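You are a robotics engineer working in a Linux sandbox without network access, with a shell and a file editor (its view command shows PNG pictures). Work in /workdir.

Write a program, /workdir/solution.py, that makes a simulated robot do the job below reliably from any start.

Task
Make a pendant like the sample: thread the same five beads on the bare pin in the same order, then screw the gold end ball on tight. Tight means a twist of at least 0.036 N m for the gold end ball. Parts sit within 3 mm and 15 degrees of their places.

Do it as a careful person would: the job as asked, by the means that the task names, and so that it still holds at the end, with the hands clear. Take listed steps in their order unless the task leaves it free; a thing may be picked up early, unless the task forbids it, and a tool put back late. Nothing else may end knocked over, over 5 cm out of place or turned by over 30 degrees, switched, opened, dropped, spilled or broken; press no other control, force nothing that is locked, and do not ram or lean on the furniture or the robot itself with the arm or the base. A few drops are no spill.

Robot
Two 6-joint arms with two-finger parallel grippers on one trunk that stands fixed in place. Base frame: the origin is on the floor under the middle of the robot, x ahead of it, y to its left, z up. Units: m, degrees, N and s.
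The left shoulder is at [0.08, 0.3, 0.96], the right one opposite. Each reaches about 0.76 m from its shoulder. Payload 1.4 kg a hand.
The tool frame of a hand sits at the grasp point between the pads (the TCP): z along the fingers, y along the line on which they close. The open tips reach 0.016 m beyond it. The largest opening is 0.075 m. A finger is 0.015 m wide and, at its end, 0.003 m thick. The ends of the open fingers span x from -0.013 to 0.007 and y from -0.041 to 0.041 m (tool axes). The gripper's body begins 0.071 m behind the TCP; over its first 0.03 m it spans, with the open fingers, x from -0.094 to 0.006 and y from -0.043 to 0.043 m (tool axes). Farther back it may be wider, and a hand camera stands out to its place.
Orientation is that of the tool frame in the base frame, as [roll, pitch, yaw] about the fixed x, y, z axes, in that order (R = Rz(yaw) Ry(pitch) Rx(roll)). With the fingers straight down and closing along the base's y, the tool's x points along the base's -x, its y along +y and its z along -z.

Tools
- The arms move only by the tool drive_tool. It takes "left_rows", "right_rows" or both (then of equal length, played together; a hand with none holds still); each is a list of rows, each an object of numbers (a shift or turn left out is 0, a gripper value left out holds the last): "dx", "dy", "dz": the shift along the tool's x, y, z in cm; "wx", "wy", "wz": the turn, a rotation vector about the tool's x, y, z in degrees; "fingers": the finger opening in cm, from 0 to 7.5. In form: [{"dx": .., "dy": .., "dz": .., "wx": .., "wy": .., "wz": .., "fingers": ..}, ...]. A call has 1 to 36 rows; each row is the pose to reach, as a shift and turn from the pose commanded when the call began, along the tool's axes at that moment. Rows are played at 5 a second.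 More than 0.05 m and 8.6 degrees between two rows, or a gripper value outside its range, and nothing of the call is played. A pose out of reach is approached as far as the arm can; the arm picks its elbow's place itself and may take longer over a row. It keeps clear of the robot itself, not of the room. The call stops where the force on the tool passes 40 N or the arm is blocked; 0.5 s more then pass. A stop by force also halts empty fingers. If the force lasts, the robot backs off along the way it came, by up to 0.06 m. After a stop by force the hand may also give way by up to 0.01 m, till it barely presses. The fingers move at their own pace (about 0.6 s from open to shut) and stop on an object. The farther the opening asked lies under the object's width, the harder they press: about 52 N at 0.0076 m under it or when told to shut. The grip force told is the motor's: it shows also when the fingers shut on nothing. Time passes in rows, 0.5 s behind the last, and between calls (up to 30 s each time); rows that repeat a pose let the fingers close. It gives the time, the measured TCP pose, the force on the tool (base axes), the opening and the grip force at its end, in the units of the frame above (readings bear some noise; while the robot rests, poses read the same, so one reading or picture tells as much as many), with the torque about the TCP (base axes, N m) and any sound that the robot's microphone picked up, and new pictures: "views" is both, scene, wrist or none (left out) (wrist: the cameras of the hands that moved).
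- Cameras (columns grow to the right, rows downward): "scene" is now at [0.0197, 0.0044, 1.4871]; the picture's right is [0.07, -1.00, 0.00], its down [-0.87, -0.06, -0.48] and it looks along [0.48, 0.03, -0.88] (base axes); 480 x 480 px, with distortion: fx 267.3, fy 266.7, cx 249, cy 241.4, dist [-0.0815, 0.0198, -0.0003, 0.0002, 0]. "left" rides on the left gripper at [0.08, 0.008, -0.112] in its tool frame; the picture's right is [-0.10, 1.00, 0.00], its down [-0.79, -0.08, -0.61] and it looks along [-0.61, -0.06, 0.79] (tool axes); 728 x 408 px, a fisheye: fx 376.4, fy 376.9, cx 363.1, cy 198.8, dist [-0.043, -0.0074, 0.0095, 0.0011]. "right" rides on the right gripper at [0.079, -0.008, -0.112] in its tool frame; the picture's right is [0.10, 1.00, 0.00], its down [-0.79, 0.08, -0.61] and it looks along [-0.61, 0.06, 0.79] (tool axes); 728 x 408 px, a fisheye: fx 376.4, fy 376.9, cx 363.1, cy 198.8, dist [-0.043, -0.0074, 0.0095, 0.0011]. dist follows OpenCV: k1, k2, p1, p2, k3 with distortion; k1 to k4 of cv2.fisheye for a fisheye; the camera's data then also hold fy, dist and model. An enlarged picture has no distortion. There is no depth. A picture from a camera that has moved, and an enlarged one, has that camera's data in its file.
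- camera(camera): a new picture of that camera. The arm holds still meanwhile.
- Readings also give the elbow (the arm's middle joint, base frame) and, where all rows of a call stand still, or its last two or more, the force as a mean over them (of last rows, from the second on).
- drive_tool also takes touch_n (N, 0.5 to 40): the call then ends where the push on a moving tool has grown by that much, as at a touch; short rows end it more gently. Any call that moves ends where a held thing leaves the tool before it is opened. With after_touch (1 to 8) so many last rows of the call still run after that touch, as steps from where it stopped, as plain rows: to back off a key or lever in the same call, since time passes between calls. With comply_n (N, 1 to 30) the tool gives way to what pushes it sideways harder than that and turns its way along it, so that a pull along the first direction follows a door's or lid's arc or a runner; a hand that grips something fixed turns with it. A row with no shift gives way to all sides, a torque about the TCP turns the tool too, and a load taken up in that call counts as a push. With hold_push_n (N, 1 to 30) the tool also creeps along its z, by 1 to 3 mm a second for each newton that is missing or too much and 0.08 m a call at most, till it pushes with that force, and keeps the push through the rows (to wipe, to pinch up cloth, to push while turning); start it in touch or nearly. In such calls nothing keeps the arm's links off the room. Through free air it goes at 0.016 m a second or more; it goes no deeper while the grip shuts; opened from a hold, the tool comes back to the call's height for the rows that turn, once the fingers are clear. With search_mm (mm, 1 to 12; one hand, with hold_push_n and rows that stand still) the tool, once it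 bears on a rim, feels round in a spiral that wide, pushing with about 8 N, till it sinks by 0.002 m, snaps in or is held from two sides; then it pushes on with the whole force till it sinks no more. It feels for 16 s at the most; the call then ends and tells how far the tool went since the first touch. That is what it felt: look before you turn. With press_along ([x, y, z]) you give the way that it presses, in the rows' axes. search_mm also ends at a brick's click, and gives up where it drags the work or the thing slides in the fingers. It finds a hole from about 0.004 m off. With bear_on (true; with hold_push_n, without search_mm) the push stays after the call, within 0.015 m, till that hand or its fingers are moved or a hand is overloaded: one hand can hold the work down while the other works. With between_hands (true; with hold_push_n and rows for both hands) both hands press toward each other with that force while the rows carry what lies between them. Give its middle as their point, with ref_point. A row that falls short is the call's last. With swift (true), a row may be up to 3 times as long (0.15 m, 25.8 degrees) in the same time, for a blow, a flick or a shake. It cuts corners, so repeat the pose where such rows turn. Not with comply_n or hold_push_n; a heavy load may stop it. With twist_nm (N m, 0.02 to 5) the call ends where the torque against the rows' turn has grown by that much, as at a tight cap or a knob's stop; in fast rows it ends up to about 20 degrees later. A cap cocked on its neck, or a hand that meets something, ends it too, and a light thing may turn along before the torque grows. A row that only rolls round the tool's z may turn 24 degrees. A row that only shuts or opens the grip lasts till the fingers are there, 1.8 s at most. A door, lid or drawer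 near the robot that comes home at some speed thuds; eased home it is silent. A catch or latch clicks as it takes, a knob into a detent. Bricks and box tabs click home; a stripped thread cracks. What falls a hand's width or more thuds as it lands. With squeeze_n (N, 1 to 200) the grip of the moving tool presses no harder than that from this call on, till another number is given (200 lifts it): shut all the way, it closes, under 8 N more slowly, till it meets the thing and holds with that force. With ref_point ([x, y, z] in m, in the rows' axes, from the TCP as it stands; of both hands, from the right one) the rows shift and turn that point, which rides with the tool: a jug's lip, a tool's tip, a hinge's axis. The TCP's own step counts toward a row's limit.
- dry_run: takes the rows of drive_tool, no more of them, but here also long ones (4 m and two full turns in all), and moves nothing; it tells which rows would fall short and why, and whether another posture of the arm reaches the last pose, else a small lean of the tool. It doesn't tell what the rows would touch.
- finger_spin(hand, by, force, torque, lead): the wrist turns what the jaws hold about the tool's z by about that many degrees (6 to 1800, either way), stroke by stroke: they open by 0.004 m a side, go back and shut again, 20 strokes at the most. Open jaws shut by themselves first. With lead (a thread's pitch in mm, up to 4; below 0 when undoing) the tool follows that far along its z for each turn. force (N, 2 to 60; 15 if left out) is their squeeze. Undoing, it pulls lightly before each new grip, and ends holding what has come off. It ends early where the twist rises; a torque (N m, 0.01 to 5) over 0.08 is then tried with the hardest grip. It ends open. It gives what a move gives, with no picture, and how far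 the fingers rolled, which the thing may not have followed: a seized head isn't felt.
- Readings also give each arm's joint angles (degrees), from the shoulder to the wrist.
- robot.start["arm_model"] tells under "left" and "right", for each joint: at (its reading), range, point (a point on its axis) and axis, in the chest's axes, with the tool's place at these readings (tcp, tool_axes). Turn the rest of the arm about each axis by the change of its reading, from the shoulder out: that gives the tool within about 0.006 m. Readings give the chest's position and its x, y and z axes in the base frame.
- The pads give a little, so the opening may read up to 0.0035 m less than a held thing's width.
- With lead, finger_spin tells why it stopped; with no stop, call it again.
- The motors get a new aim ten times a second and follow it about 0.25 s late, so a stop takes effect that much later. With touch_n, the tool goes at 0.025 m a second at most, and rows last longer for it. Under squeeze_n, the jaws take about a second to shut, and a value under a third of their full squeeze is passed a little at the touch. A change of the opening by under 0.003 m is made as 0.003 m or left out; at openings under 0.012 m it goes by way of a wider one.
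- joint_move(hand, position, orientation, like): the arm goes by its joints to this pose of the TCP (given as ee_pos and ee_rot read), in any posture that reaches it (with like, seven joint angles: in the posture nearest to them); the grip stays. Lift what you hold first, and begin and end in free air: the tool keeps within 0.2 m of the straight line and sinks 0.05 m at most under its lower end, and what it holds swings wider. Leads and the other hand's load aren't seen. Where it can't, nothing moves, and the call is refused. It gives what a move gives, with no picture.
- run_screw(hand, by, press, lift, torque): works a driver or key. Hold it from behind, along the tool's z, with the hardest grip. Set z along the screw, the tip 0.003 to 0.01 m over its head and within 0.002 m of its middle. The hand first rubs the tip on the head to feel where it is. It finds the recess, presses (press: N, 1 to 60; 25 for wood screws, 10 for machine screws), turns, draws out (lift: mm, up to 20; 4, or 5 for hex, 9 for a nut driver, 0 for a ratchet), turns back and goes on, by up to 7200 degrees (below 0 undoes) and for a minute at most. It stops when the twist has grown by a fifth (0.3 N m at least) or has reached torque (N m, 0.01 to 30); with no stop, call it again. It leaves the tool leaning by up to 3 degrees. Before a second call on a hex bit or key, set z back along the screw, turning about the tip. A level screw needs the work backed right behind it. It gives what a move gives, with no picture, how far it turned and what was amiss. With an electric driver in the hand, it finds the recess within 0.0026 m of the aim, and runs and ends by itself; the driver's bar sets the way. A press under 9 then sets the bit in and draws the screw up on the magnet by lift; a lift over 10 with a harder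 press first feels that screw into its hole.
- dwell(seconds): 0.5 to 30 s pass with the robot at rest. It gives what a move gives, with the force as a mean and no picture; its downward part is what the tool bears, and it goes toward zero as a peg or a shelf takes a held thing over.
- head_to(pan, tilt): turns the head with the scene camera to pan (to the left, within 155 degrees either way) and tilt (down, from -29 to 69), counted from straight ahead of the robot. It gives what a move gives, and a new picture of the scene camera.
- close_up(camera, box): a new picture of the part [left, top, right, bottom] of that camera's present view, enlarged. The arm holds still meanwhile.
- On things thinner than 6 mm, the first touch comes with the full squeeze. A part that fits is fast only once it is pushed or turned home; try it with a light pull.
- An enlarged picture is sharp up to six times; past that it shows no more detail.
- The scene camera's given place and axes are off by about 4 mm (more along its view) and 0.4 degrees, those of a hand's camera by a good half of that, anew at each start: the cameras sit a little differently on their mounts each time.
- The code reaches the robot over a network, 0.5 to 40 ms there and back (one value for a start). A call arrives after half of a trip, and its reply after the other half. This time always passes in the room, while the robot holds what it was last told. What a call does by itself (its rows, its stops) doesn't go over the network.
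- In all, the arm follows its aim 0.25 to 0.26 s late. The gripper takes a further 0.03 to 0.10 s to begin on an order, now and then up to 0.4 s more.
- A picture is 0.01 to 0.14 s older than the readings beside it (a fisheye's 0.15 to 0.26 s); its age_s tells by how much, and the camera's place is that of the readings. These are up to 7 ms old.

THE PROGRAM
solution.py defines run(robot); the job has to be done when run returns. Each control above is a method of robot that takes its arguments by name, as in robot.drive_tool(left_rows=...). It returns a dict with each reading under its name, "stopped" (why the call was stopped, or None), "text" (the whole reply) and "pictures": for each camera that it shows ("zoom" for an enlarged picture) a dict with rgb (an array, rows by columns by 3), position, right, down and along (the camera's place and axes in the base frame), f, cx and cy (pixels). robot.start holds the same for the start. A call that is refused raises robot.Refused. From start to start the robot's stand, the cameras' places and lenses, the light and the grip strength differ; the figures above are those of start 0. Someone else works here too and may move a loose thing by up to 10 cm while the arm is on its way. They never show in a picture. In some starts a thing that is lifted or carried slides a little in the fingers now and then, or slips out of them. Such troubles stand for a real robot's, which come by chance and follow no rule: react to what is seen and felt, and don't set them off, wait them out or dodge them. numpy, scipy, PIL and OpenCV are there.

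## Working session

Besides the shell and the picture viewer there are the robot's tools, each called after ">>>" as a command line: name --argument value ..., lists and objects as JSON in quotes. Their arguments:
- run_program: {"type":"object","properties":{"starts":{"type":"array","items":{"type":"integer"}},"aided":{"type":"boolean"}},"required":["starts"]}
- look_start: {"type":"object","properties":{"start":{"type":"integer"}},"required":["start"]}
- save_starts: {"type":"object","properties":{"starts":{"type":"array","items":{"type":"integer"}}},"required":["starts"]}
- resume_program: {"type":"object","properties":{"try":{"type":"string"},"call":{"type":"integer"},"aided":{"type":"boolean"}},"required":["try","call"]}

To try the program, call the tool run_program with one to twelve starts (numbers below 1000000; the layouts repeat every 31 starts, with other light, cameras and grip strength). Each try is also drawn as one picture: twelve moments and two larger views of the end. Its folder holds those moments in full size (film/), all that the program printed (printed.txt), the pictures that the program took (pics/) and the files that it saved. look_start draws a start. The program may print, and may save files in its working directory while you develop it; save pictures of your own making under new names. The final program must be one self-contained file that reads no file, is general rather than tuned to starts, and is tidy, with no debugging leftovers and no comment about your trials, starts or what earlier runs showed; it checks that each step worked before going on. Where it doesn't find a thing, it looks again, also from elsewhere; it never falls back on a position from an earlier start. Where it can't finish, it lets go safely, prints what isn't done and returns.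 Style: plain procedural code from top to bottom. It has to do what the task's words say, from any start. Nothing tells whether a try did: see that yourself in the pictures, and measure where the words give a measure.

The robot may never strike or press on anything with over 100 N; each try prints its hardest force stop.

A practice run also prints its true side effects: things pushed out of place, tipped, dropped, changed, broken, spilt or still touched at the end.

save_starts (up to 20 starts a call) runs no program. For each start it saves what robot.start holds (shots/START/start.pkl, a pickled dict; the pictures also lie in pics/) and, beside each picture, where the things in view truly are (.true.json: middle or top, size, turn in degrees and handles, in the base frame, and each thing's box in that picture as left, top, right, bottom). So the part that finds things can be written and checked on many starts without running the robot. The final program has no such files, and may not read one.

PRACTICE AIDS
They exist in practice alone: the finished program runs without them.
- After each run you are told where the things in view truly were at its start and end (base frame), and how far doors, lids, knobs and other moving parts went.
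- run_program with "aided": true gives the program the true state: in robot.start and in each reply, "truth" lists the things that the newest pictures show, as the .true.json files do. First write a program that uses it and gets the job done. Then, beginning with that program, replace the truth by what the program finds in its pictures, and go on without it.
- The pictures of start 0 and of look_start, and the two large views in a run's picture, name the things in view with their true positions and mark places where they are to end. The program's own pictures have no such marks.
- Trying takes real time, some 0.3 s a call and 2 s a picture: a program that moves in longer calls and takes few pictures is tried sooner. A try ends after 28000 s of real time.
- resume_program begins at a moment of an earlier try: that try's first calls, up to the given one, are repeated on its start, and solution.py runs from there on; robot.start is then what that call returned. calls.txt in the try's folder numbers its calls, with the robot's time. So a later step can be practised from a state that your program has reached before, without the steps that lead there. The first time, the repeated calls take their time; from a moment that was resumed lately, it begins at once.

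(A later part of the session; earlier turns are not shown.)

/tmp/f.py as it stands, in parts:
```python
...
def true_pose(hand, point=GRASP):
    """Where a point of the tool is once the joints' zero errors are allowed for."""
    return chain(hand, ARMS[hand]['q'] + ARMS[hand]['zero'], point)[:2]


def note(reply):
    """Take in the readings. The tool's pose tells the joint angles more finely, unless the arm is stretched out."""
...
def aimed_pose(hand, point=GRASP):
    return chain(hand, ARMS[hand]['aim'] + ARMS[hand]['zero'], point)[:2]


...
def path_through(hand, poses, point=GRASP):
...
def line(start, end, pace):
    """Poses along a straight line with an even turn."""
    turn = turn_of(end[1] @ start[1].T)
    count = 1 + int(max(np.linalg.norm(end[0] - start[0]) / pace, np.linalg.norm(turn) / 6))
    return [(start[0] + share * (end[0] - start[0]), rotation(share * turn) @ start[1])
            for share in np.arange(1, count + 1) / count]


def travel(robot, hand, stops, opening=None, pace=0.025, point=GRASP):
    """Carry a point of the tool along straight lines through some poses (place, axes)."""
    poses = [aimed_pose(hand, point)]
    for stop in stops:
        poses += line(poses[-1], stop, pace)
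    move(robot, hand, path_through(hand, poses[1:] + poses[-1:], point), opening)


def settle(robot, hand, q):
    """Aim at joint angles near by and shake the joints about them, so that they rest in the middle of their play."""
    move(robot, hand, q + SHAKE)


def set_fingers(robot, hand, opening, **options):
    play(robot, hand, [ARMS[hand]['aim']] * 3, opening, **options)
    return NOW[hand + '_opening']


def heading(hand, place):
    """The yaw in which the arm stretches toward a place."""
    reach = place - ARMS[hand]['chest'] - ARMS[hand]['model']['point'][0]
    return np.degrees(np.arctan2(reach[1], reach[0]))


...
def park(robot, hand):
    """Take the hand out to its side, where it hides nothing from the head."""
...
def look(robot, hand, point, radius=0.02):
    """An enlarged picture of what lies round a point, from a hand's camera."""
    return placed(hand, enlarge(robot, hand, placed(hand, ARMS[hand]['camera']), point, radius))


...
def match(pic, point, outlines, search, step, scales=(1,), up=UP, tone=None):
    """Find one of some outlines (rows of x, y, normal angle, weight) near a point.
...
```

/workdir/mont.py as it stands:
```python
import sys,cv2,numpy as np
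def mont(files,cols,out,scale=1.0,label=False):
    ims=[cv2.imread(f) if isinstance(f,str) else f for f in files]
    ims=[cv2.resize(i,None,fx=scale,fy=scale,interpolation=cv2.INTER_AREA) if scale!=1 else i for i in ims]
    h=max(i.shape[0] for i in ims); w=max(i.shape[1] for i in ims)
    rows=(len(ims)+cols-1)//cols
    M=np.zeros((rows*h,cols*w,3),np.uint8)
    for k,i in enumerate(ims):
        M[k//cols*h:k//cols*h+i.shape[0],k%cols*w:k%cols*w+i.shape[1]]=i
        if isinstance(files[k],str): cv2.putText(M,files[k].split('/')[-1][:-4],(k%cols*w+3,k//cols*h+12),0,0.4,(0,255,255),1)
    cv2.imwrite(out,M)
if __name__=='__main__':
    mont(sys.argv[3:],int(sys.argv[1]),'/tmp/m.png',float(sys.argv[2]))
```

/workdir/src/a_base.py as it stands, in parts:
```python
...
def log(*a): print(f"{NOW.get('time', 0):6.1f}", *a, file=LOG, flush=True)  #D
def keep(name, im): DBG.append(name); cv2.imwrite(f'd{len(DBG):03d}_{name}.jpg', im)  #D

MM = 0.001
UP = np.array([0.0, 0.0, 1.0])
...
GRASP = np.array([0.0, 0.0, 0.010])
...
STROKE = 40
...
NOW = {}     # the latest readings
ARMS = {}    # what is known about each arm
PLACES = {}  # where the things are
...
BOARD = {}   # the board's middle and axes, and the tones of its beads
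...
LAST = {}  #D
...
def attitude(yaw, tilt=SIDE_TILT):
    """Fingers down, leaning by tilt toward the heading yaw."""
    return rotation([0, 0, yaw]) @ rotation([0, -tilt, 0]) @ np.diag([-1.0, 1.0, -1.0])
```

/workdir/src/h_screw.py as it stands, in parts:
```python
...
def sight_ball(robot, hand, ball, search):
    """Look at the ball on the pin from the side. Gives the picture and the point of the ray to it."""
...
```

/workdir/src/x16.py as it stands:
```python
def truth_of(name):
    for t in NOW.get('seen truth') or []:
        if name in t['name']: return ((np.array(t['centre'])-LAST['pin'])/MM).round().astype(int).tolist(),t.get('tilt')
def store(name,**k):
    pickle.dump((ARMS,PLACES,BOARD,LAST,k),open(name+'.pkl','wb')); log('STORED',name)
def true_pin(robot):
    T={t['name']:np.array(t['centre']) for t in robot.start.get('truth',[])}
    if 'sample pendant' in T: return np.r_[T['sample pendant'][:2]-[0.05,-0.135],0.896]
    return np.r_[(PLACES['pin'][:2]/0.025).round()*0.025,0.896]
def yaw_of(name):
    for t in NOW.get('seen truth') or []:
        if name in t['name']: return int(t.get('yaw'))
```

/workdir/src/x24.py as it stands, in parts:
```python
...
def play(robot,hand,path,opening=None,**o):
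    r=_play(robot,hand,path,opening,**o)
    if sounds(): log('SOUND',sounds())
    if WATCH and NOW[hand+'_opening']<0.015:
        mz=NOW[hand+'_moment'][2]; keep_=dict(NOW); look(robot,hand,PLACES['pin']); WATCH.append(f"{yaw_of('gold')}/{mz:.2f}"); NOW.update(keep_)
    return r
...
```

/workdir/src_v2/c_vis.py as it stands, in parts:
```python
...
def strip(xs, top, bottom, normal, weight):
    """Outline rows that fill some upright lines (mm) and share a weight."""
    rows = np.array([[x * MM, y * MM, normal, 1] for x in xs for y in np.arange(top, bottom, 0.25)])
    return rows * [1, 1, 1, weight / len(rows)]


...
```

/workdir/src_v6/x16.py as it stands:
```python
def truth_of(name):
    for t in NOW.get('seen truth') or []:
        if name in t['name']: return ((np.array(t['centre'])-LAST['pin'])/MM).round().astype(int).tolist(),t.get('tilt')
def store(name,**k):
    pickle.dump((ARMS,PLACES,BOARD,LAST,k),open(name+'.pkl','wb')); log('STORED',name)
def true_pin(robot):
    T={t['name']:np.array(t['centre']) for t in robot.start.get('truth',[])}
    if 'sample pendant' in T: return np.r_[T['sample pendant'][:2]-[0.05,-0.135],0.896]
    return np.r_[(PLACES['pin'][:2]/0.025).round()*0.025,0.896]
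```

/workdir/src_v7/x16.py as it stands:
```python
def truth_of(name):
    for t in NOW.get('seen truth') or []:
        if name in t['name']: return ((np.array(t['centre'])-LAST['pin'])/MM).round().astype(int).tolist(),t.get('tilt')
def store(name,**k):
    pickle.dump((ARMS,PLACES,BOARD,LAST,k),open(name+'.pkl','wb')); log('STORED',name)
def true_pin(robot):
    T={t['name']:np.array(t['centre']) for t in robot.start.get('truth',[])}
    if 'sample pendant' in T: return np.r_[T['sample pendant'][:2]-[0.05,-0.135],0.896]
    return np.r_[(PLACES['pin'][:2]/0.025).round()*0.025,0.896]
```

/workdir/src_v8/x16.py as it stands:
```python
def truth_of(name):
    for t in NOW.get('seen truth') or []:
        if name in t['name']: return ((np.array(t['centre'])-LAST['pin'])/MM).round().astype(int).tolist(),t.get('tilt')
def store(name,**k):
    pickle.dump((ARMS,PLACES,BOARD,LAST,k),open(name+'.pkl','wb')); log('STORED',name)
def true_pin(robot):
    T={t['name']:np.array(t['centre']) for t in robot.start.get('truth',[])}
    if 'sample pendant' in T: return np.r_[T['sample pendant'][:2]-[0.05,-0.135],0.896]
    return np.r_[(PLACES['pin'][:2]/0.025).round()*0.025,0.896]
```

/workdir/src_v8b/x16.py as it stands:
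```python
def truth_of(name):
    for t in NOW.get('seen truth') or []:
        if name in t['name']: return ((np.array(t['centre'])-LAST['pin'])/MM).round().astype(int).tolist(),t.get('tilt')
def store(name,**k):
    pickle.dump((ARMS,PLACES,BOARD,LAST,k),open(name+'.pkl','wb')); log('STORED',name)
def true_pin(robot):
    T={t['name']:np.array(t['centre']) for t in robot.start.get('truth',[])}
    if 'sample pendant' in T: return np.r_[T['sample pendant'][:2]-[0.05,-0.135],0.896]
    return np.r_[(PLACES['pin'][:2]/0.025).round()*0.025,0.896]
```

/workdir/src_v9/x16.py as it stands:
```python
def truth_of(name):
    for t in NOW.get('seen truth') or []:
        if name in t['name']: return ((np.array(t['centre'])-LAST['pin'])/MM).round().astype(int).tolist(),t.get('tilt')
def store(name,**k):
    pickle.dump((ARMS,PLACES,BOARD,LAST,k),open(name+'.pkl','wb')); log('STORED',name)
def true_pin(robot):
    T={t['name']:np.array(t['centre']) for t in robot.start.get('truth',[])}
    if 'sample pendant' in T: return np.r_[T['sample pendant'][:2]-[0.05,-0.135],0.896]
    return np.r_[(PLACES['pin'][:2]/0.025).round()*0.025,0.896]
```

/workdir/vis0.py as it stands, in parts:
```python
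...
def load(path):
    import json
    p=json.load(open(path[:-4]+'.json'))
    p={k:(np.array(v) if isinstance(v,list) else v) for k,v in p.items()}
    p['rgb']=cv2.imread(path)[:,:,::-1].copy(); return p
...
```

```bash
cd /workdir; cat > t_end.py <<'EOF'
import sys,re,glob
for r in sorted(glob.glob(f'runs/{sys.argv[1]}*')):
    print('==',r); tw=None
    for l in open(r+'/dbg.txt'):
        if 'stopped' in l or 'TROUBLE' in l: print('   ',l.strip()[:120])
        m=re.match(r' *[\d.]+ twist (\d+) (\[.*?\]) (\[.*?\]) (.*)',l)
        if m: tw=m.groups()
        m=re.match(r' *[\d.]+ STROKE (\d+) (\S+) (\S+) (.*)',l)
        if m and (int(m.group(1)) in (0,10) or int(m.group(1))>=17): print('  ',m.group(1),tw[0],m.group(3),tw[1],'fz',tw[2].split()[-1][:-1],'dz',tw[3].strip('[] ').split()[-1],m.group(4))
EOF
python3 t_end.py 064
```

```text
== runs/064_start217013
   0 10 -163 [-0.03, 0.01, 0.05, 0.02, 0.03] fz 0.2 dz -1.22 ([0, 0, 2], 0)
   10 30 127 [0.0, 0.01, 0.02, 0.03, 0.02] fz 2.1 dz -2.5 ([0, 0, 1], 0)
   17 40 -67 [-0.03, 0.05, 0.05, 0.04, 0.01] fz 4.0 dz -2.29 ([1, 0, 0], 0)
   18 40 -144 [0.03, 0.04, 0.09, 0.08, 0.11] fz 3.5 dz -3.4 ([1, 0, -1], 0)
   19 40 152 [0.01, 0.16, 0.25, 0.2, 0.26] fz 4.4 dz -3.73 ([1, 0, -1], 0)
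   20 40 147 [0.04, 0.16, 0.24, 0.19, 0.21] fz 4.9 dz -2.18 ([1, 0, -1], 0)
   21 40 141 [0.05, 0.2, 0.17, 0.23, 0.14] fz 2.9 dz -2.75 ([1, 0, -1], 0)
== runs/064_start3101
   0 10 -160 [-0.01, 0.07, 0.07, 0.02, 0.03] fz 0.1 dz 0.74 ([0, 0, 2], 0)
   10 30 127 [0.05, 0.02, 0.03, 0.05, 0.06] fz 1.4 dz 0.66 ([0, 0, 1], 0)
   17 40 -66 [0.02, 0.04, 0.08, 0.07, 0.05] fz 1.5 dz -2.92 ([1, 1, 0], 0)
   18 40 -145 [0.01, 0.09, 0.13, 0.1, 0.08] fz 3.2 dz 0.42 ([1, 0, -1], 0)
   19 40 162 [-0.03, 0.13, 0.07, 0.04, 0.12] fz 1.4 dz -2.93 ([1, 0, -1], 0)
   20 40 136 [-0.01, 0.16, 0.24, 0.05, 0.19] fz 1.2 dz -2.28 ([1, 0, -1], 0)
   21 40 133 [0.0, 0.19, 0.19, 0.18, 0.22] fz 2.0 dz -0.91 ([1, 0, -1], 0)
   22 40 129 [-0.02, 0.15, 0.22, 0.2, 0.23] fz 3.1 dz -0.31 ([1, 1, -1], 0)
   23 40 126 [0.03, 0.15, 0.21, 0.19, 0.26] fz 3.7 dz -0.19 ([1, 1, -1], 0)
== runs/064_start3138
   0 10 -160 [-0.04, 0.04, 0.07, 0.05, 0.07] fz 0.4 dz 1.87 ([0, 0, 2], 0)
   10 30 128 [0.03, 0.06, 0.07, 0.06, 0.09] fz 1.8 dz -1.3 ([0, 0, 1], 0)
   17 40 -64 [0.0, 0.03, 0.07, -0.01, 0.03] fz 3.0 dz -0.96 ([1, 0, 0], 0)
   18 40 -141 [0.0, 0.05, 0.07, 0.09, 0.15] fz 1.7 dz -2.52 ([1, 0, -1], 0)
   19 40 179 [-0.01, 0.19, 0.17, 0.23, 0.16] fz 1.8 dz -1.23 ([1, 0, -1], 0)
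   20 40 169 [0.0, 0.2, 0.13, 0.17, 0.21] fz 3.0 dz -1.95 ([1, 0, -1], 0)
   21 40 164 [0.04, 0.17, 0.21, 0.12, 0.19] fz 2.0 dz -1.05 ([1, 0, -1], 0)
   22 40 160 [0.05, 0.16, 0.2, 0.15, 0.19] fz 1.0 dz -1.88 ([1, 0, -1], 0)
   23 40 162 [] fz 2.3 dz 6.49 ([1, 1, -1], 0)
   23 40 117 [0.04, 0.15, 0.05, 0.07, 0.06] fz 2.4 dz -1.66 ([1, 1, -1], 0)
   24 40 114 [0.0, 0.12, 0.17, 0.1, 0.19] fz 1.8 dz 0.82 ([1, 0, -1], 0)
   25 40 112 [0.01, 0.13, 0.24, 0.17, 0.22] fz 2.5 dz -0.43 ([1, 0, -1], 0)
   26 40 63 [0.02, 0.12, 0.07, 0.06, 0.05] fz 2.0 dz -2.35 ([1, 1, -1], 0)
   27 40 61 [0.02, 0.15, 0.21, 0.17, 0.16] fz 2.8 dz -0.45 ([1, 0, -1], 0)
   28 40 22 [0.01, 0.16, 0.22, 0.08, 0.09] fz 1.9 dz -2.31 ([1, 1, -1], 0)
   29 40 20 [0.02, 0.14, 0.21, 0.15, 0.19] fz 2.8 dz -1.32 ([1, 0, -1], 0)
   30 40 20 [0.06, 0.12, 0.23, 0.17, 0.17] fz 1.9 dz -1.03 ([1, 0, -1], 0)
    1109.4    stopped right stopped in row 5 (right hand): the held thing left the tool; the commanded pose is now the measu
   31 40 21 [0.02, 0.1] fz 1.1 dz 5.95 ([1, 1, -1], 0)
   31 40 7 [0.03, 0.09, 0.19, 0.17, 0.04] fz 2.2 dz -0.56 ([1, 1, -1], 0)
   32 40 -4 [0.02, 0.23, 0.14, 0.23, 0.2] fz 1.5 dz -1.11 ([1, 1, -1], 0)
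   33 40 -4 [0.03, 0.2, 0.21, 0.2, 0.19] fz 2.7 dz -0.17 ([1, 1, -1], 0)
   34 40 -4 [0.0, 0.29, 0.16, 0.23, 0.23] fz 1.9 dz -2.46 ([2, 1, -1], 0)
== runs/064_start3168
   0 10 -157 [0.01, 0.05, 0.08, 0.06, 0.04] fz -0.2 dz -2.44 ([0, 0, 2], 0)
   10 30 128 [-0.03, 0.05, 0.06, 0.03, 0.07] fz 2.1 dz -3.89 ([1, 0, 1], 0)
   17 40 -64 [0.01, 0.04, 0.0, 0.08, 0.01] fz 4.3 dz -4.72 ([1, 1, 0], 0)
   18 40 -142 [0.03, 0.06, 0.08, 0.16, 0.18] fz 5.4 dz -4.13 ([1, 1, -1], 0)
   19 40 144 [0.02, 0.18, 0.08, 0.04, 0.03] fz 3.4 dz -5.52 ([1, 1, -1], 0)
   20 40 138 [-0.03, 0.22, 0.16, 0.23, 0.25] fz 4.2 dz -3.38 ([1, 1, -1], 0)
   21 40 67 [-0.02, 0.07, 0.06, 0.06, 0.02] fz 4.3 dz -5.22 ([2, 1, -1], 0)
   22 40 65 [0.0, 0.16, 0.23, 0.28, 0.21] fz 5.8 dz -2.32 ([1, 1, -1], 0)
   23 40 8 [0.02, 0.25, 0.08, 0.08, 0.06] fz 3.7 dz -6.36 ([2, 1, -1], 0)
   24 40 4 [0.0, 0.28, 0.18, 0.29, 0.26] fz 4.0 dz -5.05 ([2, 1, -1], 0)
   25 40 3 [0.02, 0.29, 0.23, 0.3, 0.26] fz 2.3 dz -5.09 ([3, 2, -1], 0)
   26 40 3 [-0.01, 0.33, 0.24, 0.28, 0.16] fz 4.6 dz -3.95 ([3, 2, -1], 0)
== runs/064_start3195
   0 10 -159 [-0.04, 0.04, 0.05, 0.08, 0.05] fz -0.2 dz -1.11 ([0, 0, 2], 0)
   10 30 131 [-0.03, 0.03, 0.01, 0.03, 0.06] fz 0.7 dz -3.31 ([0, 0, 1], 0)
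   17 40 -62 [0.03, 0.03, 0.04, 0.04, 0.04] fz 1.7 dz -2.55 ([1, 1, 0], 0)
   18 40 -139 [0.02, 0.1, 0.03, 0.11, 0.13] fz 3.2 dz -3.41 ([1, 1, -1], 0)
   19 40 167 [0.01, 0.14, 0.19, 0.17, 0.2] fz 3.8 dz -1.32 ([1, 1, -1], 0)
   20 40 154 [0.0, 0.18, 0.21, 0.22, 0.16] fz 3.2 dz -1.07 ([1, 1, -1], 0)
   21 40 147 [0.03, 0.22, 0.17, 0.16, 0.18] fz 3.0 dz -2.07 ([1, 1, -1], 0)
== runs/064_start714256
   0 10 -161 [0.02, 0.04, 0.03, 0.06, 0.04] fz -0.1 dz -0.52 ([0, 0, 2], 0)
   10 30 127 [0.01, 0.04, 0.01, 0.04, 0.02] fz -0.1 dz -3.45 ([0, 0, 1], 0)
   17 40 -66 [-0.02, 0.07, 0.03, 0.06, 0.06] fz 2.9 dz -1.72 ([1, 0, 0], 0)
   18 40 -144 [0.02, 0.08, 0.1, 0.11, 0.11] fz 2.4 dz -2.38 ([1, 0, -1], 0)
   19 40 174 [-0.04, 0.14, 0.2, 0.2, 0.23] fz 2.7 dz -0.69 ([1, 0, -1], 0)
   20 40 97 [-0.02, 0.03, 0.08, 0.04, 0.05] fz 1.5 dz -5.42 ([1, 0, -1], 0)
   21 40 93 [0.0, 0.24, 0.17, 0.22, 0.12] fz 2.4 dz -2.82 ([1, 0, -1], 0)
   22 40 90 [0.0, 0.27, 0.19, 0.27, 0.2] fz 2.2 dz -2.22 ([1, 0, -1], 0)
   23 40 61 [0.02, 0.21, 0.17, 0.04, -0.01] fz 0.8 dz -5.15 ([1, 0, -1], 0)
   24 40 22 [-0.03, 0.18, 0.04, 0.19, 0.05] fz 0.9 dz -4.99 ([1, 0, -1], 0)
   25 40 21 [0.01, 0.16, 0.21, 0.15, 0.22] fz 2.4 dz -0.1 ([1, 0, -1], 0)
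   26 40 -4 [0.02, 0.18, 0.06, 0.16, 0.23] fz 3.8 dz -4.54 ([1, 0, -1], 0)
   27 40 -4 [0.01, 0.24, 0.21, 0.18, 0.25] fz 3.4 dz -1.8 ([1, 1, -1], 0)
   28 40 -5 [0.01, 0.21, 0.12, 0.21, 0.19] fz 2.3 dz -5.26 ([3, 1, -1], 0)
   29 40 -5 [0.02, 0.27, 0.22, 0.16, 0.19] fz 2.4 dz -2.33 ([3, 1, -1], 0)
```

```bash
cd /workdir; cat > src/x28.py <<'EOF'
def ft(name):
    for t in NOW.get('seen truth') or []:
        if name in t['name']: return [round(v*1000)-800 for v in t['foot_top_z']]
def peek(robot,hand):
    k=dict(NOW); pic=look(robot,hand,PLACES['pin']); s=NOW['seen truth']; r=yaw_of('gold'),yaw_of('black'),ft('gold'),ft('black'),ft('pink'),ft('white'); NOW.update(k); NOW['seen truth']=s; LAST['pic']=pic; return r
def xstroke(robot, hand, ball, yaw, aim, squeeze, deep, dz, turns):
    tool = attitude(yaw + turns[0])
    travel(robot, hand, [(aim-deep*MM*UP, tool)], 0.026)
    for k in range(12):
        settle(robot, hand, path_through(hand, [(aim-deep*MM*UP, tool)])[0])
        miss = sight_ball(robot, hand, ball, 6 * MM)[1] - deep*MM*UP - true_pose(hand, GRASP)[0]
        aim = aim + 0.5 * miss
        if np.linalg.norm(miss[:2]) < (1.5 + 0.1 * k) * MM and abs(miss[2]) < (1.2 + 0.1 * k) * MM:
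            break
    set_fingers(robot, hand, 0, squeeze_n=squeeze)
    out=[f'{peek(robot,hand)[0]}']
    for turn in turns[1:]:
        poses = line(aimed_pose(hand), (aim + (dz-deep) * MM * UP, attitude(yaw + turn)), 2 * MM)
        play(robot, hand, path_through(hand, poses + poses[-1:]))
        p=peek(robot,hand)
        out.append(f"{p[0]}/{NOW[hand + '_moment'][2]:.2f}/f{NOW[hand + '_wrist_force'][2]:.1f}/h{(true_pose(hand)[0]-ball)[2]/MM:.1f}/b{p[1]},{p[3][1]}")
        if turn==0: keep('mid',cv2.resize(LAST['pic']['rgb'][...,::-1],(400,400)))
    ff=NOW[hand+'_finger_force']
    set_fingers(robot, hand, 0.026)
    log('X',squeeze,ff,'deep',deep,'dz',dz,*out,'end',*peek(robot,hand))
    return aim
def run(robot):
    A,P,B,L,k=pickle.load(open('/workdir/runs/059_start124012/late.pkl','rb'))
    ARMS.update(A); PLACES.update(P); BOARD.update(B); LAST.update(L); hand=k['hand']; aim=k['aim']
    note(robot.dwell(seconds=0.5))
    ball = PLACES['pin'] + 1 * MM * UP
    yaw = heading(hand, ball)
    F=[40,20,0,-20,-40]
    for deep in (0,0,-2,-2,-2,-2,3,-2,3,-2,5,-2,3,5,3):
        aim=xstroke(robot,hand,ball,yaw,aim,35,deep,-5,F)
    park(robot,hand)
EOF
./mk.sh x16.py x28.py && echo ok
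```

```text
ok
```

>>> resume_program --try "059_start124012" --call 429 --aided true

```text
start 124012: the program ran to its end; ended at 924 s after 254 calls; force stops 0; side effects: none; picture: runs/065_start124012/film.png
truly, at the start (base frame, m): green glass bead middle [0.455, -0.04, 0.824], turned -90.0 degrees; fluted silver bead middle [0.375, -0.26, 0.823], turned -90.0 degrees; white pearl bead middle [0.38, 0.005, 0.825], turned -90.0 degrees; pink glass bead middle [0.455, 0.005, 0.824], turned -90.0 degrees; black glass bead middle [0.38, -0.085, 0.823], turned -90.0 degrees; gold end ball middle [0.375, -0.305, 0.826], turned -90.0 degrees; sample pendant middle [0.475, -0.285, 0.861], turned -90.0 degrees; red glass bead middle [0.375, -0.215, 0.823], turned -90.0 degrees; bare pendant pin middle [0.425, -0.15, 0.857], turned -90.0 degrees; bead board middle [0.425, -0.15, 0.816], turned -90.0 degrees; terminal zero key middle [0.601, -0.3, 0.827], slid to -0.0 (shut 0.0, open 0.002); terminal clear key middle [0.601, -0.276, 0.827], slid to -0.0 (shut 0.0, open 0.002); terminal enter key middle [0.601, -0.324, 0.827], slid to -0.0 (shut 0.0, open 0.002); terminal eight key middle [0.622, -0.3, 0.827], slid to -0.0 (shut 0.0, open 0.002); terminal seven key middle [0.622, -0.276, 0.827], slid to -0.0 (shut 0.0, open 0.002); terminal nine key middle [0.622, -0.324, 0.827], slid to -0.0 (shut 0.0, open 0.002)
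truly, at the end (base frame, m): green glass bead middle [0.426, -0.15, 0.841], turned -102.0 degrees; fluted silver bead middle [0.426, -0.15, 0.851], turned -103.0 degrees; white pearl bead middle [0.426, -0.15, 0.862], turned -160.0 degrees; pink glass bead middle [0.426, -0.15, 0.874], turned -160.0 degrees; black glass bead middle [0.426, -0.149, 0.884], turned 164.0 degrees; gold end ball middle [0.426, -0.15, 0.895], turned 7.0 degrees; sample pendant middle [0.476, -0.285, 0.861], turned -90.0 degrees; red glass bead middle [0.376, -0.215, 0.823], turned -90.0 degrees; bead board middle [0.426, -0.15, 0.816], turned -90.0 degrees; terminal enter key middle [0.601, -0.324, 0.827], slid to -0.0 (shut 0.0, open 0.002); terminal zero key middle [0.601, -0.3, 0.827], slid to -0.0 (shut 0.0, open 0.002); terminal clear key middle [0.601, -0.276, 0.827], slid to -0.0 (shut 0.0, open 0.002); terminal nine key middle [0.622, -0.324, 0.827], slid to -0.0 (shut 0.0, open 0.002); terminal eight key middle [0.622, -0.3, 0.827], slid to -0.0 (shut 0.0, open 0.002); terminal seven key middle [0.622, -0.276, 0.827], slid to -0.0 (shut 0.0, open 0.002); terminal six key middle [0.643, -0.324, 0.827], slid to -0.0 (shut 0.0, open 0.002)
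truly, parts that move: terminal zero key slides from 0 (shut) to 2 (open) mm: -0 at the start, -0 to -0 on the way, -0 at the end; terminal clear key slides from 0 (shut) to 2 (open) mm: -0 at the start, -0 to -0 on the way, -0 at the end; terminal enter key slides from 0 (shut) to 2 (open) mm: -0 at the start, -0 to -0 on the way, -0 at the end; terminal eight key slides from 0 (shut) to 2 (open) mm: -0 at the start, -0 to -0 on the way, -0 at the end; terminal seven key slides from 0 (shut) to 2 (open) mm: -0 at the start, -0 to -0 on the way, -0 at the end; terminal nine key slides from 0 (shut) to 2 (open) mm: -0 at the start, -0 to -0 on the way, -0 at the end; terminal six key slides from 0 (shut) to 2 (open) mm: -0 at the start, -0 to -0 on the way, -0 at the end
```

```bash
cd /workdir; grep -E " X " runs/065*/dbg.txt | cut -c1-290; python3 - <<'EOF'
import glob,cv2,sys
sys.path.insert(0,'/workdir')
from mont import mont
fs=sorted(glob.glob('/workdir/runs/065*/d*_mid.jpg'))
ims=[]
for i,f in enumerate(fs[3:15]):
    im=cv2.imread(f); cv2.putText(im,str(i+3),(2,14),0,0.5,(0,255,0)); ims.append(im)
mont(ims,4,'/tmp/m.png',1)
EOF
```

```text
 662.5 X 35 31.7 deep 0 dz -5 105 85/0.03/f4.5/h-1.3/b-135,89 66/0.03/f4.6/h-1.0/b-135,89 46/0.06/f1.6/h-1.5/b-135,89 26/0.06/f1.2/h-2.6/b-135,89 end 26 -135 [89, 102] [80, 89] [69, 80] [56, 69]
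 678.7 X 35 32.0 deep 0 dz -5 26 7/0.09/f2.2/h-3.1/b-138,89 -13/0.02/f2.7/h-2.9/b-139,89 -33/0.05/f0.7/h-3.6/b-140,89 -53/0.06/f-1.1/h-4.5/b-140,89 end -53 -140 [89, 102] [80, 89] [69, 80] [56, 69]
 694.5 X 35 28.7 deep -2 dz -5 -53 -72/0.06/f3.9/h-0.7/b-143,89 -92/0.08/f5.3/h-0.0/b-143,89 -111/0.16/f1.0/h-0.8/b-144,89 -131/0.12/f1.6/h-2.0/b-145,89 end -130 -144 [89, 102] [80, 89] [69, 80] [56, 69]
 710.0 X 35 31.7 deep -2 dz -5 -129 -148/0.13/f2.8/h-1.2/b-146,89 -163/0.18/f2.5/h-1.1/b-147,89 -170/0.14/f1.7/h-1.5/b-147,89 -171/0.16/f-0.3/h-2.8/b-148,89 end -170 -147 [89, 102] [80, 89] [69, 80] [56, 69]
 728.4 X 35 30.9 deep -2 dz -5 -170 -172/0.09/f5.3/h1.0/b-148,89 -173/0.19/f5.3/h1.1/b-148,89 -175/0.18/f1.9/h0.5/b-149,89 -175/0.14/f2.1/h-0.8/b-149,89 end -173 -147 [89, 102] [80, 89] [69, 80] [56, 69]
 744.4 X 35 30.6 deep -2 dz -5 -173 -177/0.14/f3.5/h-0.8/b-150,89 -178/0.17/f2.6/h-0.5/b-151,89 180/0.17/f0.6/h-1.0/b-152,89 179/0.17/f0.5/h-2.2/b-152,89 end -180 -151 [89, 102] [80, 89] [69, 80] [56, 69]
 765.5 X 35 31.4 deep 3 dz -5 -180 161/0.09/f4.1/h-6.4/b-156,89 141/0.04/f4.5/h-6.0/b-157,89 121/0.09/f1.4/h-6.3/b-162,89 101/0.11/f0.3/h-7.5/b-163,89 end 102 -162 [89, 102] [80, 89] [69, 80] [56, 69]
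 784.3 X 35 30.6 deep -2 dz -5 102 99/0.13/f4.2/h-1.0/b-165,89 98/0.18/f5.4/h-0.9/b-166,89 98/0.19/f-0.3/h-1.3/b-166,89 97/0.25/f-0.3/h-2.4/b-166,89 end 99 -165 [89, 102] [80, 89] [69, 80] [56, 69]
 802.8 X 35 31.5 deep 3 dz -5 99 80/0.03/f3.1/h-6.2/b-166,88 60/0.04/f2.4/h-6.0/b-167,89 41/0.09/f-0.1/h-6.3/b-169,89 21/0.06/f1.1/h-7.4/b-171,88 end 21 -171 [89, 102] [80, 89] [69, 80] [56, 69]
 823.9 X 35 31.5 deep -2 dz -5 21 19/0.18/f3.7/h0.6/b-173,89 18/0.16/f2.4/h1.0/b-174,89 19/0.16/f0.5/h0.2/b-173,89 18/0.23/f0.4/h-0.8/b-174,89 end 20 -172 [89, 102] [80, 89] [69, 80] [56, 69]
 845.5 X 35 32.8 deep 5 dz -5 21 6/0.11/f3.2/h-8.0/b-174,88 5/0.15/f3.1/h-7.8/b-178,88 6/0.15/f1.0/h-7.9/b-179,88 5/0.15/f2.0/h-9.2/b175,89 end 7 176 [89, 102] [80, 89] [69, 80] [56, 69]
 861.2 X 35 31.1 deep -2 dz -5 7 6/0.11/f3.9/h-0.6/b175,89 5/0.18/f5.3/h-0.4/b175,89 5/0.25/f0.8/h-0.8/b175,89 5/0.19/f1.2/h-2.3/b175,89 end 7 176 [89, 102] [80, 89] [69, 80] [56, 69]
 882.4 X 35 30.4 deep 3 dz -5 8 6/0.15/f3.6/h-5.8/b176,88 5/0.24/f4.3/h-5.4/b174,88 6/0.13/f2.2/h-5.7/b174,89 6/0.14/f0.8/h-6.8/b174,89 end 7 175 [89, 102] [80, 89] [69, 80] [56, 69]
 898.2 X 35 32.9 deep 5 dz -5 7 6/0.10/f2.6/h-6.9/b173,88 5/0.24/f2.9/h-7.2/b170,88 6/0.16/f0.7/h-7.3/b168,88 5/0.17/f0.0/h-8.2/b167,88 end 7 168 [89, 102] [80, 89] [69, 80] [56, 69]
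 914.2 X 35 30.4 deep 3 dz -5 7 6/0.13/f2.0/h-6.2/b165,89 5/0.18/f2.8/h-6.2/b164,88 6/0.15/f0.0/h-6.5/b163,89 5/0.14/f-0.5/h-7.4/b163,89 end 7 164 [89, 102] [80, 89] [69, 80] [56, 69]
```

View /tmp/m.png

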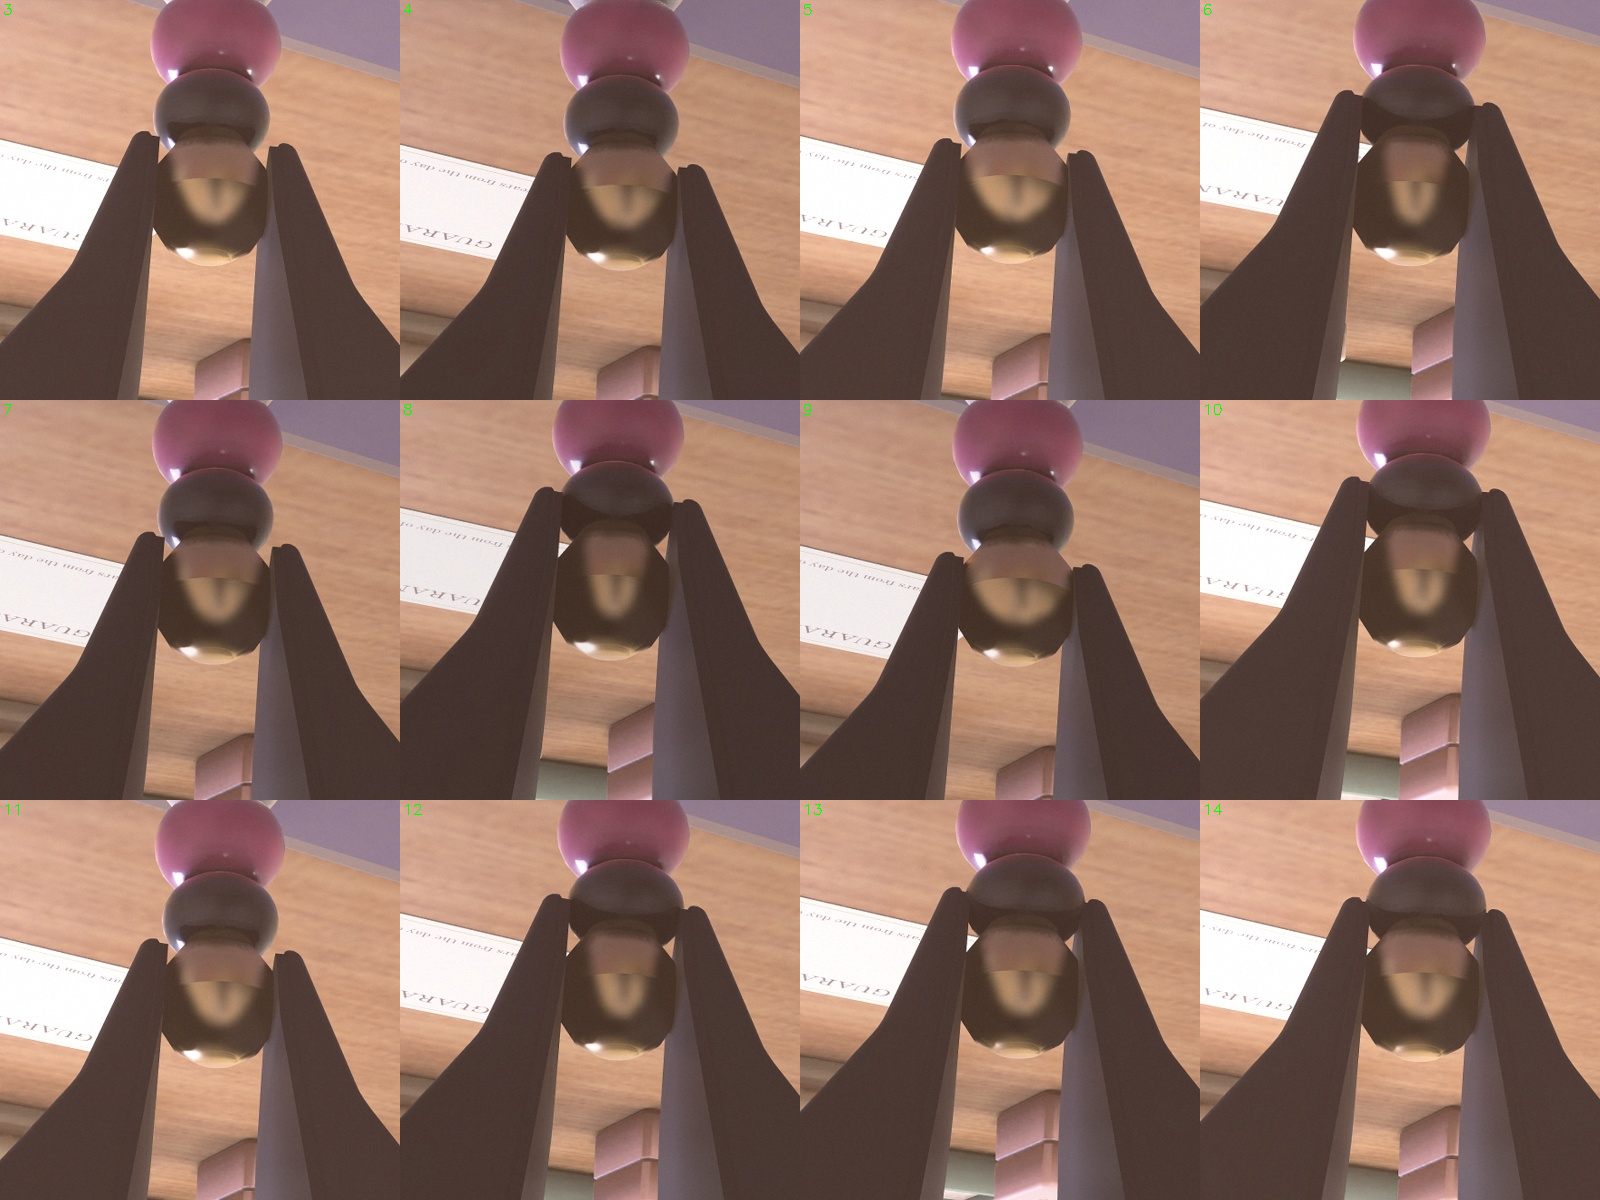

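```bash
cd /workdir && cat src/h_screw.py && cat src/i_main.py && cat mk.sh && cat final.py
```

```text
# ---------------------------------------------------------------- screwing

def sight_pendant(robot, hand, beads, ball):
    """Roughly where the ball shows from the side. A bead has much the same outline, so the whole stack is sought."""
    parts = list(zip(beads, PLACES['pin'] + np.outer(levels_of(beads), UP))) + [('gold', ball)]
    middle = (parts[0][1] + ball) / 2
    pic = look(robot, hand, middle, 0.052)
    outline = pendant_outline(pic, middle, parts)
    seen, score = match(pic, middle, [outline], 20 * MM, 0.3 * MM, spread(0.08, 11), tag='pendant')
    log('   pendant', round(score, 2), np.array(view_axes(pic, middle)) @ (seen - middle) / MM)  #D
    if score < 0.22:
        raise Trouble('the pendant is not where it was')
    return seen + ball - middle


def sight_ball(robot, hand, ball, search):
    """Look at the ball on the pin from the side. Gives the picture and the point of the ray to it."""
    pic = look(robot, hand, ball)
    seen, score = match(pic, ball, bead_outlines('gold', pic, ball), search, 0.2 * MM, spread(0.04, 5))
    seen, score = match(pic, seen, bead_outlines('gold', pic, seen), 0.6 * MM, 0.08 * MM, spread(0.03, 7), tag='ball')
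    log('   ball', round(score, 2), np.array(view_axes(pic, ball)) @ (seen - ball) / MM, truth_of('gold'), truth_of('bare'))  #D
    if score < 0.25:
        raise Trouble('the gold ball is not on the pin')
    return pic, pic['position'] + unit(seen - pic['position']) * np.linalg.norm(ball - pic['position'])


def face_ball(robot, hand, beads, ball, yaw):
    """Change to the posture that can turn about the pin, and fit the arm's model to it."""
    zero, sightings = ARMS[hand]['zero'], []
    swing(robot, hand, joints_for(hand, ball + 0.06 * UP, attitude(yaw), SIDE_JOINTS, GRASP) - zero, 0.04)
    for turn, height in ((0, 0.02), (STROKE, 0.012), (-STROKE, 0.012), (0, 0.012)):
        travel(robot, hand, [(ball + height * UP, attitude(yaw + turn))])
        settle(robot, hand, ARMS[hand]['aim'])
        seen = sight_pendant(robot, hand, beads, ball)
        sightings.append(record(hand, ball, *sight_ball(robot, hand, seen, 4 * MM)))
        fit_zeros(hand, sightings, zero, 1)


def stroke(robot, hand, ball, yaw, aim, grasp, squeeze):
    """Grip the ball, press it down, turn it clockwise and let go.

    Gives the next aim, and the least twist that was felt unless the grip was lost.
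    """
    tool = attitude(yaw + STROKE)
    travel(robot, hand, [(aim, tool)], 0.026)
    for k in range(12):
        settle(robot, hand, path_through(hand, [(aim, tool)])[0])
        miss = sight_ball(robot, hand, ball, 6 * MM)[1] - true_pose(hand, grasp)[0]
        log('   miss', miss / MM, round(miss @ tool[:, 1] / MM, 1))  #D
        aim = aim + 0.5 * miss
        if np.linalg.norm(miss[:2]) < (1.5 + 0.1 * k) * MM and abs(miss[2]) < (2 + 0.1 * k) * MM:
            break
    set_fingers(robot, hand, 0, squeeze_n=squeeze)
    twists, low = [], aim - (1 + 0.4 * squeeze) * MM * UP
    for turn in np.linspace(STROKE, -STROKE, 5):
        if NOW[hand + '_opening'] < EMPTY or NOW['stopped']:
            break
        poses = line(aimed_pose(hand), (low, attitude(yaw + turn)), 2 * MM)
        if not play(robot, hand, path_through(hand, poses + poses[-1:])):
            twists.append(NOW[hand + '_moment'][2])
    log('twist', squeeze, twists, NOW[hand + '_wrist_force'], (true_pose(hand, grasp)[0] - ball) / MM)  #D
    set_fingers(robot, hand, 0.026)
    return aim, min(twists[1:]) if len(twists) == 5 else None


def screw(robot, hand, beads, twists):
    """Turn the ball stroke by stroke with a growing grip, till it no longer gives and the fingers slip on it.

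    The wrist's own friction is what shows while the ball runs freely; only the twist beyond that counts.
    """
    ball = PLACES['pin'] + 1 * MM * UP
    yaw = heading(hand, ball)
    face_ball(robot, hand, beads, ball, yaw)
    aim, grasp = ball, GRASP
    for _ in range(40):
        aim, twist = stroke(robot, hand, ball, yaw, aim, grasp, min(10 + 2 * len(twists), 40))
        look(robot, hand, ball); log('STROKE', len(twists), twist and round(twist, 3), yaw_of('gold'), truth_of('gold'))  #D
        if twist is None:
            grasp = np.maximum(grasp - [0, 0, 0.8 * MM], 0.75 * GRASP)
            continue
        twists.append(twist)
        held = min(twists[-3:]) - np.median(twists[:16])
        if held > 2.5 * TIGHT:
            print(f'The gold ball holds against a twist of {held:.2f} N m.')
            return
    raise Trouble('the gold ball did not come tight')


# ---------------------------------------------------------------- the job

def prepare(robot):
    wake(robot)
    for hand in OTHER:
        place, tool = true_pose(hand)
        travel(robot, hand, [(place + 0.09 * UP, tool)], 0.034)
        calibrated = calibrate_mount(robot, hand)
        park(robot, hand)
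        if not (calibrated or calibrate_mount(robot, hand)):
            raise Trouble(f'the {hand} camera does not show its fingertips')


def read_sample(robot):
    for first in range(len(HEAD_VIEWS)):
        STANDS.clear()
        BOARD['tones'] = {}
        survey(robot, SHAPES, SHAPES, first)
        order = read_stack(robot, PLACES['sample'])
        if order:
            return order
    raise Trouble('the beads of the sample could not be told')


def hand_for(name):
    """The hand that has room by a part, is fitted to the board, and has to stretch least for the part and the pin."""
    def ease(hand):
        elbows = [overhead(hand, above(PLACES.get(thing, PLACES['pin'])))[2] for thing in ('pin', name)]
        room = roomiest(hand, name)[0] if name in PLACES and on_felt(name) else 0
        return room >= 0, bool(ARMS[hand]['sightings']), min(elbows) + 0.2 * max(elbows) + 20 * room / MM
    return max(OTHER, key=ease)


def bring(robot, hand):
    """Bring a hand over the board, with the other out of its way."""
    park(robot, OTHER[hand])
    arm = ARMS[hand]
    if arm['parked']:
        arm['parked'] = False
        if arm['sightings']:
            swing(robot, hand, overhead(hand, over_pin(hand, 0.05)))
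        else:
            register(robot, hand)


def register_hands(robot, parts):
    """Fit each hand that is needed to the board, while all the parts are still there to be seen."""
    hands = dict.fromkeys(map(hand_for, parts))
    for _ in range(3):
        try:
            for hand in reversed(hands):
                bring(robot, hand)
            return
        except Trouble as trouble:
            print(f'{trouble}; looking again')
            survey(robot, SHAPES, parts)
    raise Trouble('the hands did not find the board')


def add_part(robot, name, threaded):
    """Put a part on the pin over those that are threaded; the ball is screwed tight too.

    After a mishap the board is looked over anew, and the work goes on from where the part is then.
    """
    level = BALL_SEAT if name == 'gold' else levels_of(threaded + [name])[-1]
    twists = []
    for attempt in range(6):
        try:
            if attempt or name not in PLACES:
                loose = [part for part in SHAPES if part not in threaded + [HELD.get('name')]]
                survey(robot, loose, [] if HELD else [name], attempt // 2)
            hand = HELD['hand'] if HELD else hand_for(name)
            log('HAND', name, hand)  #D
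            bring(robot, hand)
            if HELD or not (attempt and on_pin(robot, hand, name, level)):
                if not HELD:
                    pick(robot, hand, name)
                thread(robot, hand)
                twists.clear()
                if not on_pin(robot, hand, name, level):
                    raise Trouble(f'the {name} part did not stay on the pin')
            if name == 'gold':
                store('placed', hand=hand)  #D
                screw(robot, hand, threaded, twists)
            return
        except (Trouble, robot.Refused) as trouble:
            print(f'{trouble}; looking again')
            log('TROUBLE', trouble)  #D
            if HELD and NOW[HELD['hand'] + '_opening'] < EMPTY:
                HELD.clear()
    raise Trouble(f'the {name} part could not be put in its place')


def check_pendant(robot, order):
    for first in range(len(HEAD_VIEWS)):
        survey(robot, first=first)
        if read_stack(robot, PLACES['pin']) == order:
            return
    raise Trouble('the pendant does not look like the sample')


def let_go(robot):
    """Set a held part down, and take the hands away."""
    for hand in OTHER:
        try:
            if HELD.get('hand') == hand:
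                bring(robot, hand)
                put_down(robot, hand)
            set_fingers(robot, hand, 0.03)
            park(robot, hand)
        except (Trouble, robot.Refused) as trouble:
            print(f'the {hand} hand could not be taken away: {trouble}')


def run(robot):
    parts, threaded = ['the five beads', 'gold'], []
    try:
        prepare(robot)
        order = read_sample(robot)
        parts = order + ['gold']
        LAST['pin'] = true_pin(robot); log('map error', (PLACES['pin'] - LAST['pin']) / MM)  #D
        register_hands(robot, parts)
        for name in parts:
            add_part(robot, name, threaded)
            threaded.append(name)
        check_pendant(robot, order)
        print('Done:', ', '.join(order), 'and the gold ball, screwed tight.')
    except (Trouble, robot.Refused) as trouble:
        let_go(robot)
        print(f'Not done: {trouble}.')
        if threaded != parts:
            print('Still to be put in place:', ', '.join(parts[len(threaded):]), 'end ball.')
#!/bin/bash
cd /workdir/src && cat [a-i]_*.py "$@" > ../solution.py && cd .. && python3 -m py_compile solution.py
import glob,re,ast,sys,builtins
s=''.join(open(f).read() for f in sorted(glob.glob('/workdir/src/[a-i]_*.py')))
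s=''.join(l for l in s.splitlines(True) if not l.rstrip().endswith('#D'))
s=re.sub(r", tag=(None|name|'\w+')","",s)
assert 'tag' not in re.findall(r'\w+',s) and 'log(' not in s.replace('np.log(','')
tree=ast.parse(s)
loads={n.id for n in ast.walk(tree) if isinstance(n,ast.Name) and isinstance(n.ctx,ast.Load)}
top=set()
for n in tree.body:
    if isinstance(n,(ast.FunctionDef,ast.ClassDef)): top.add(n.name)
    elif isinstance(n,ast.Assign): top|={m.id for t in n.targets for m in ast.walk(t) if isinstance(m,ast.Name)}
    elif isinstance(n,(ast.Import,ast.ImportFrom)): top|={a.asname or a.name for a in n.names}
print('unused top:',top-loads-{'run'})
for f in tree.body:
    if isinstance(f,ast.FunctionDef):
        st={n.id for n in ast.walk(f) if isinstance(n,ast.Name) and isinstance(n.ctx,ast.Store)}|{a.arg for a in ast.walk(f) if isinstance(a,ast.arg)}|{n.name for n in ast.walk(f) if isinstance(n,(ast.FunctionDef,ast.ExceptHandler)) and n is not f and n.name}
        ld={n.id for n in ast.walk(f) if isinstance(n,ast.Name) and isinstance(n.ctx,ast.Load)}
        if st-ld-{'_'}: print(f.name,'unused',st-ld-{'_'})
        if ld-st-top-set(dir(builtins)): print(f.name,'UNDEFINED',ld-st-top-set(dir(builtins)))
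        if st&top: print(f.name,'shadows',st&top)
print('long lines',[i+1 for i,l in enumerate(s.split('\n')) if len(l)>120], 'lines',s.count('\n'))
open(sys.argv[1] if len(sys.argv)>1 else '/workdir/solution.py','w').write(s)
```

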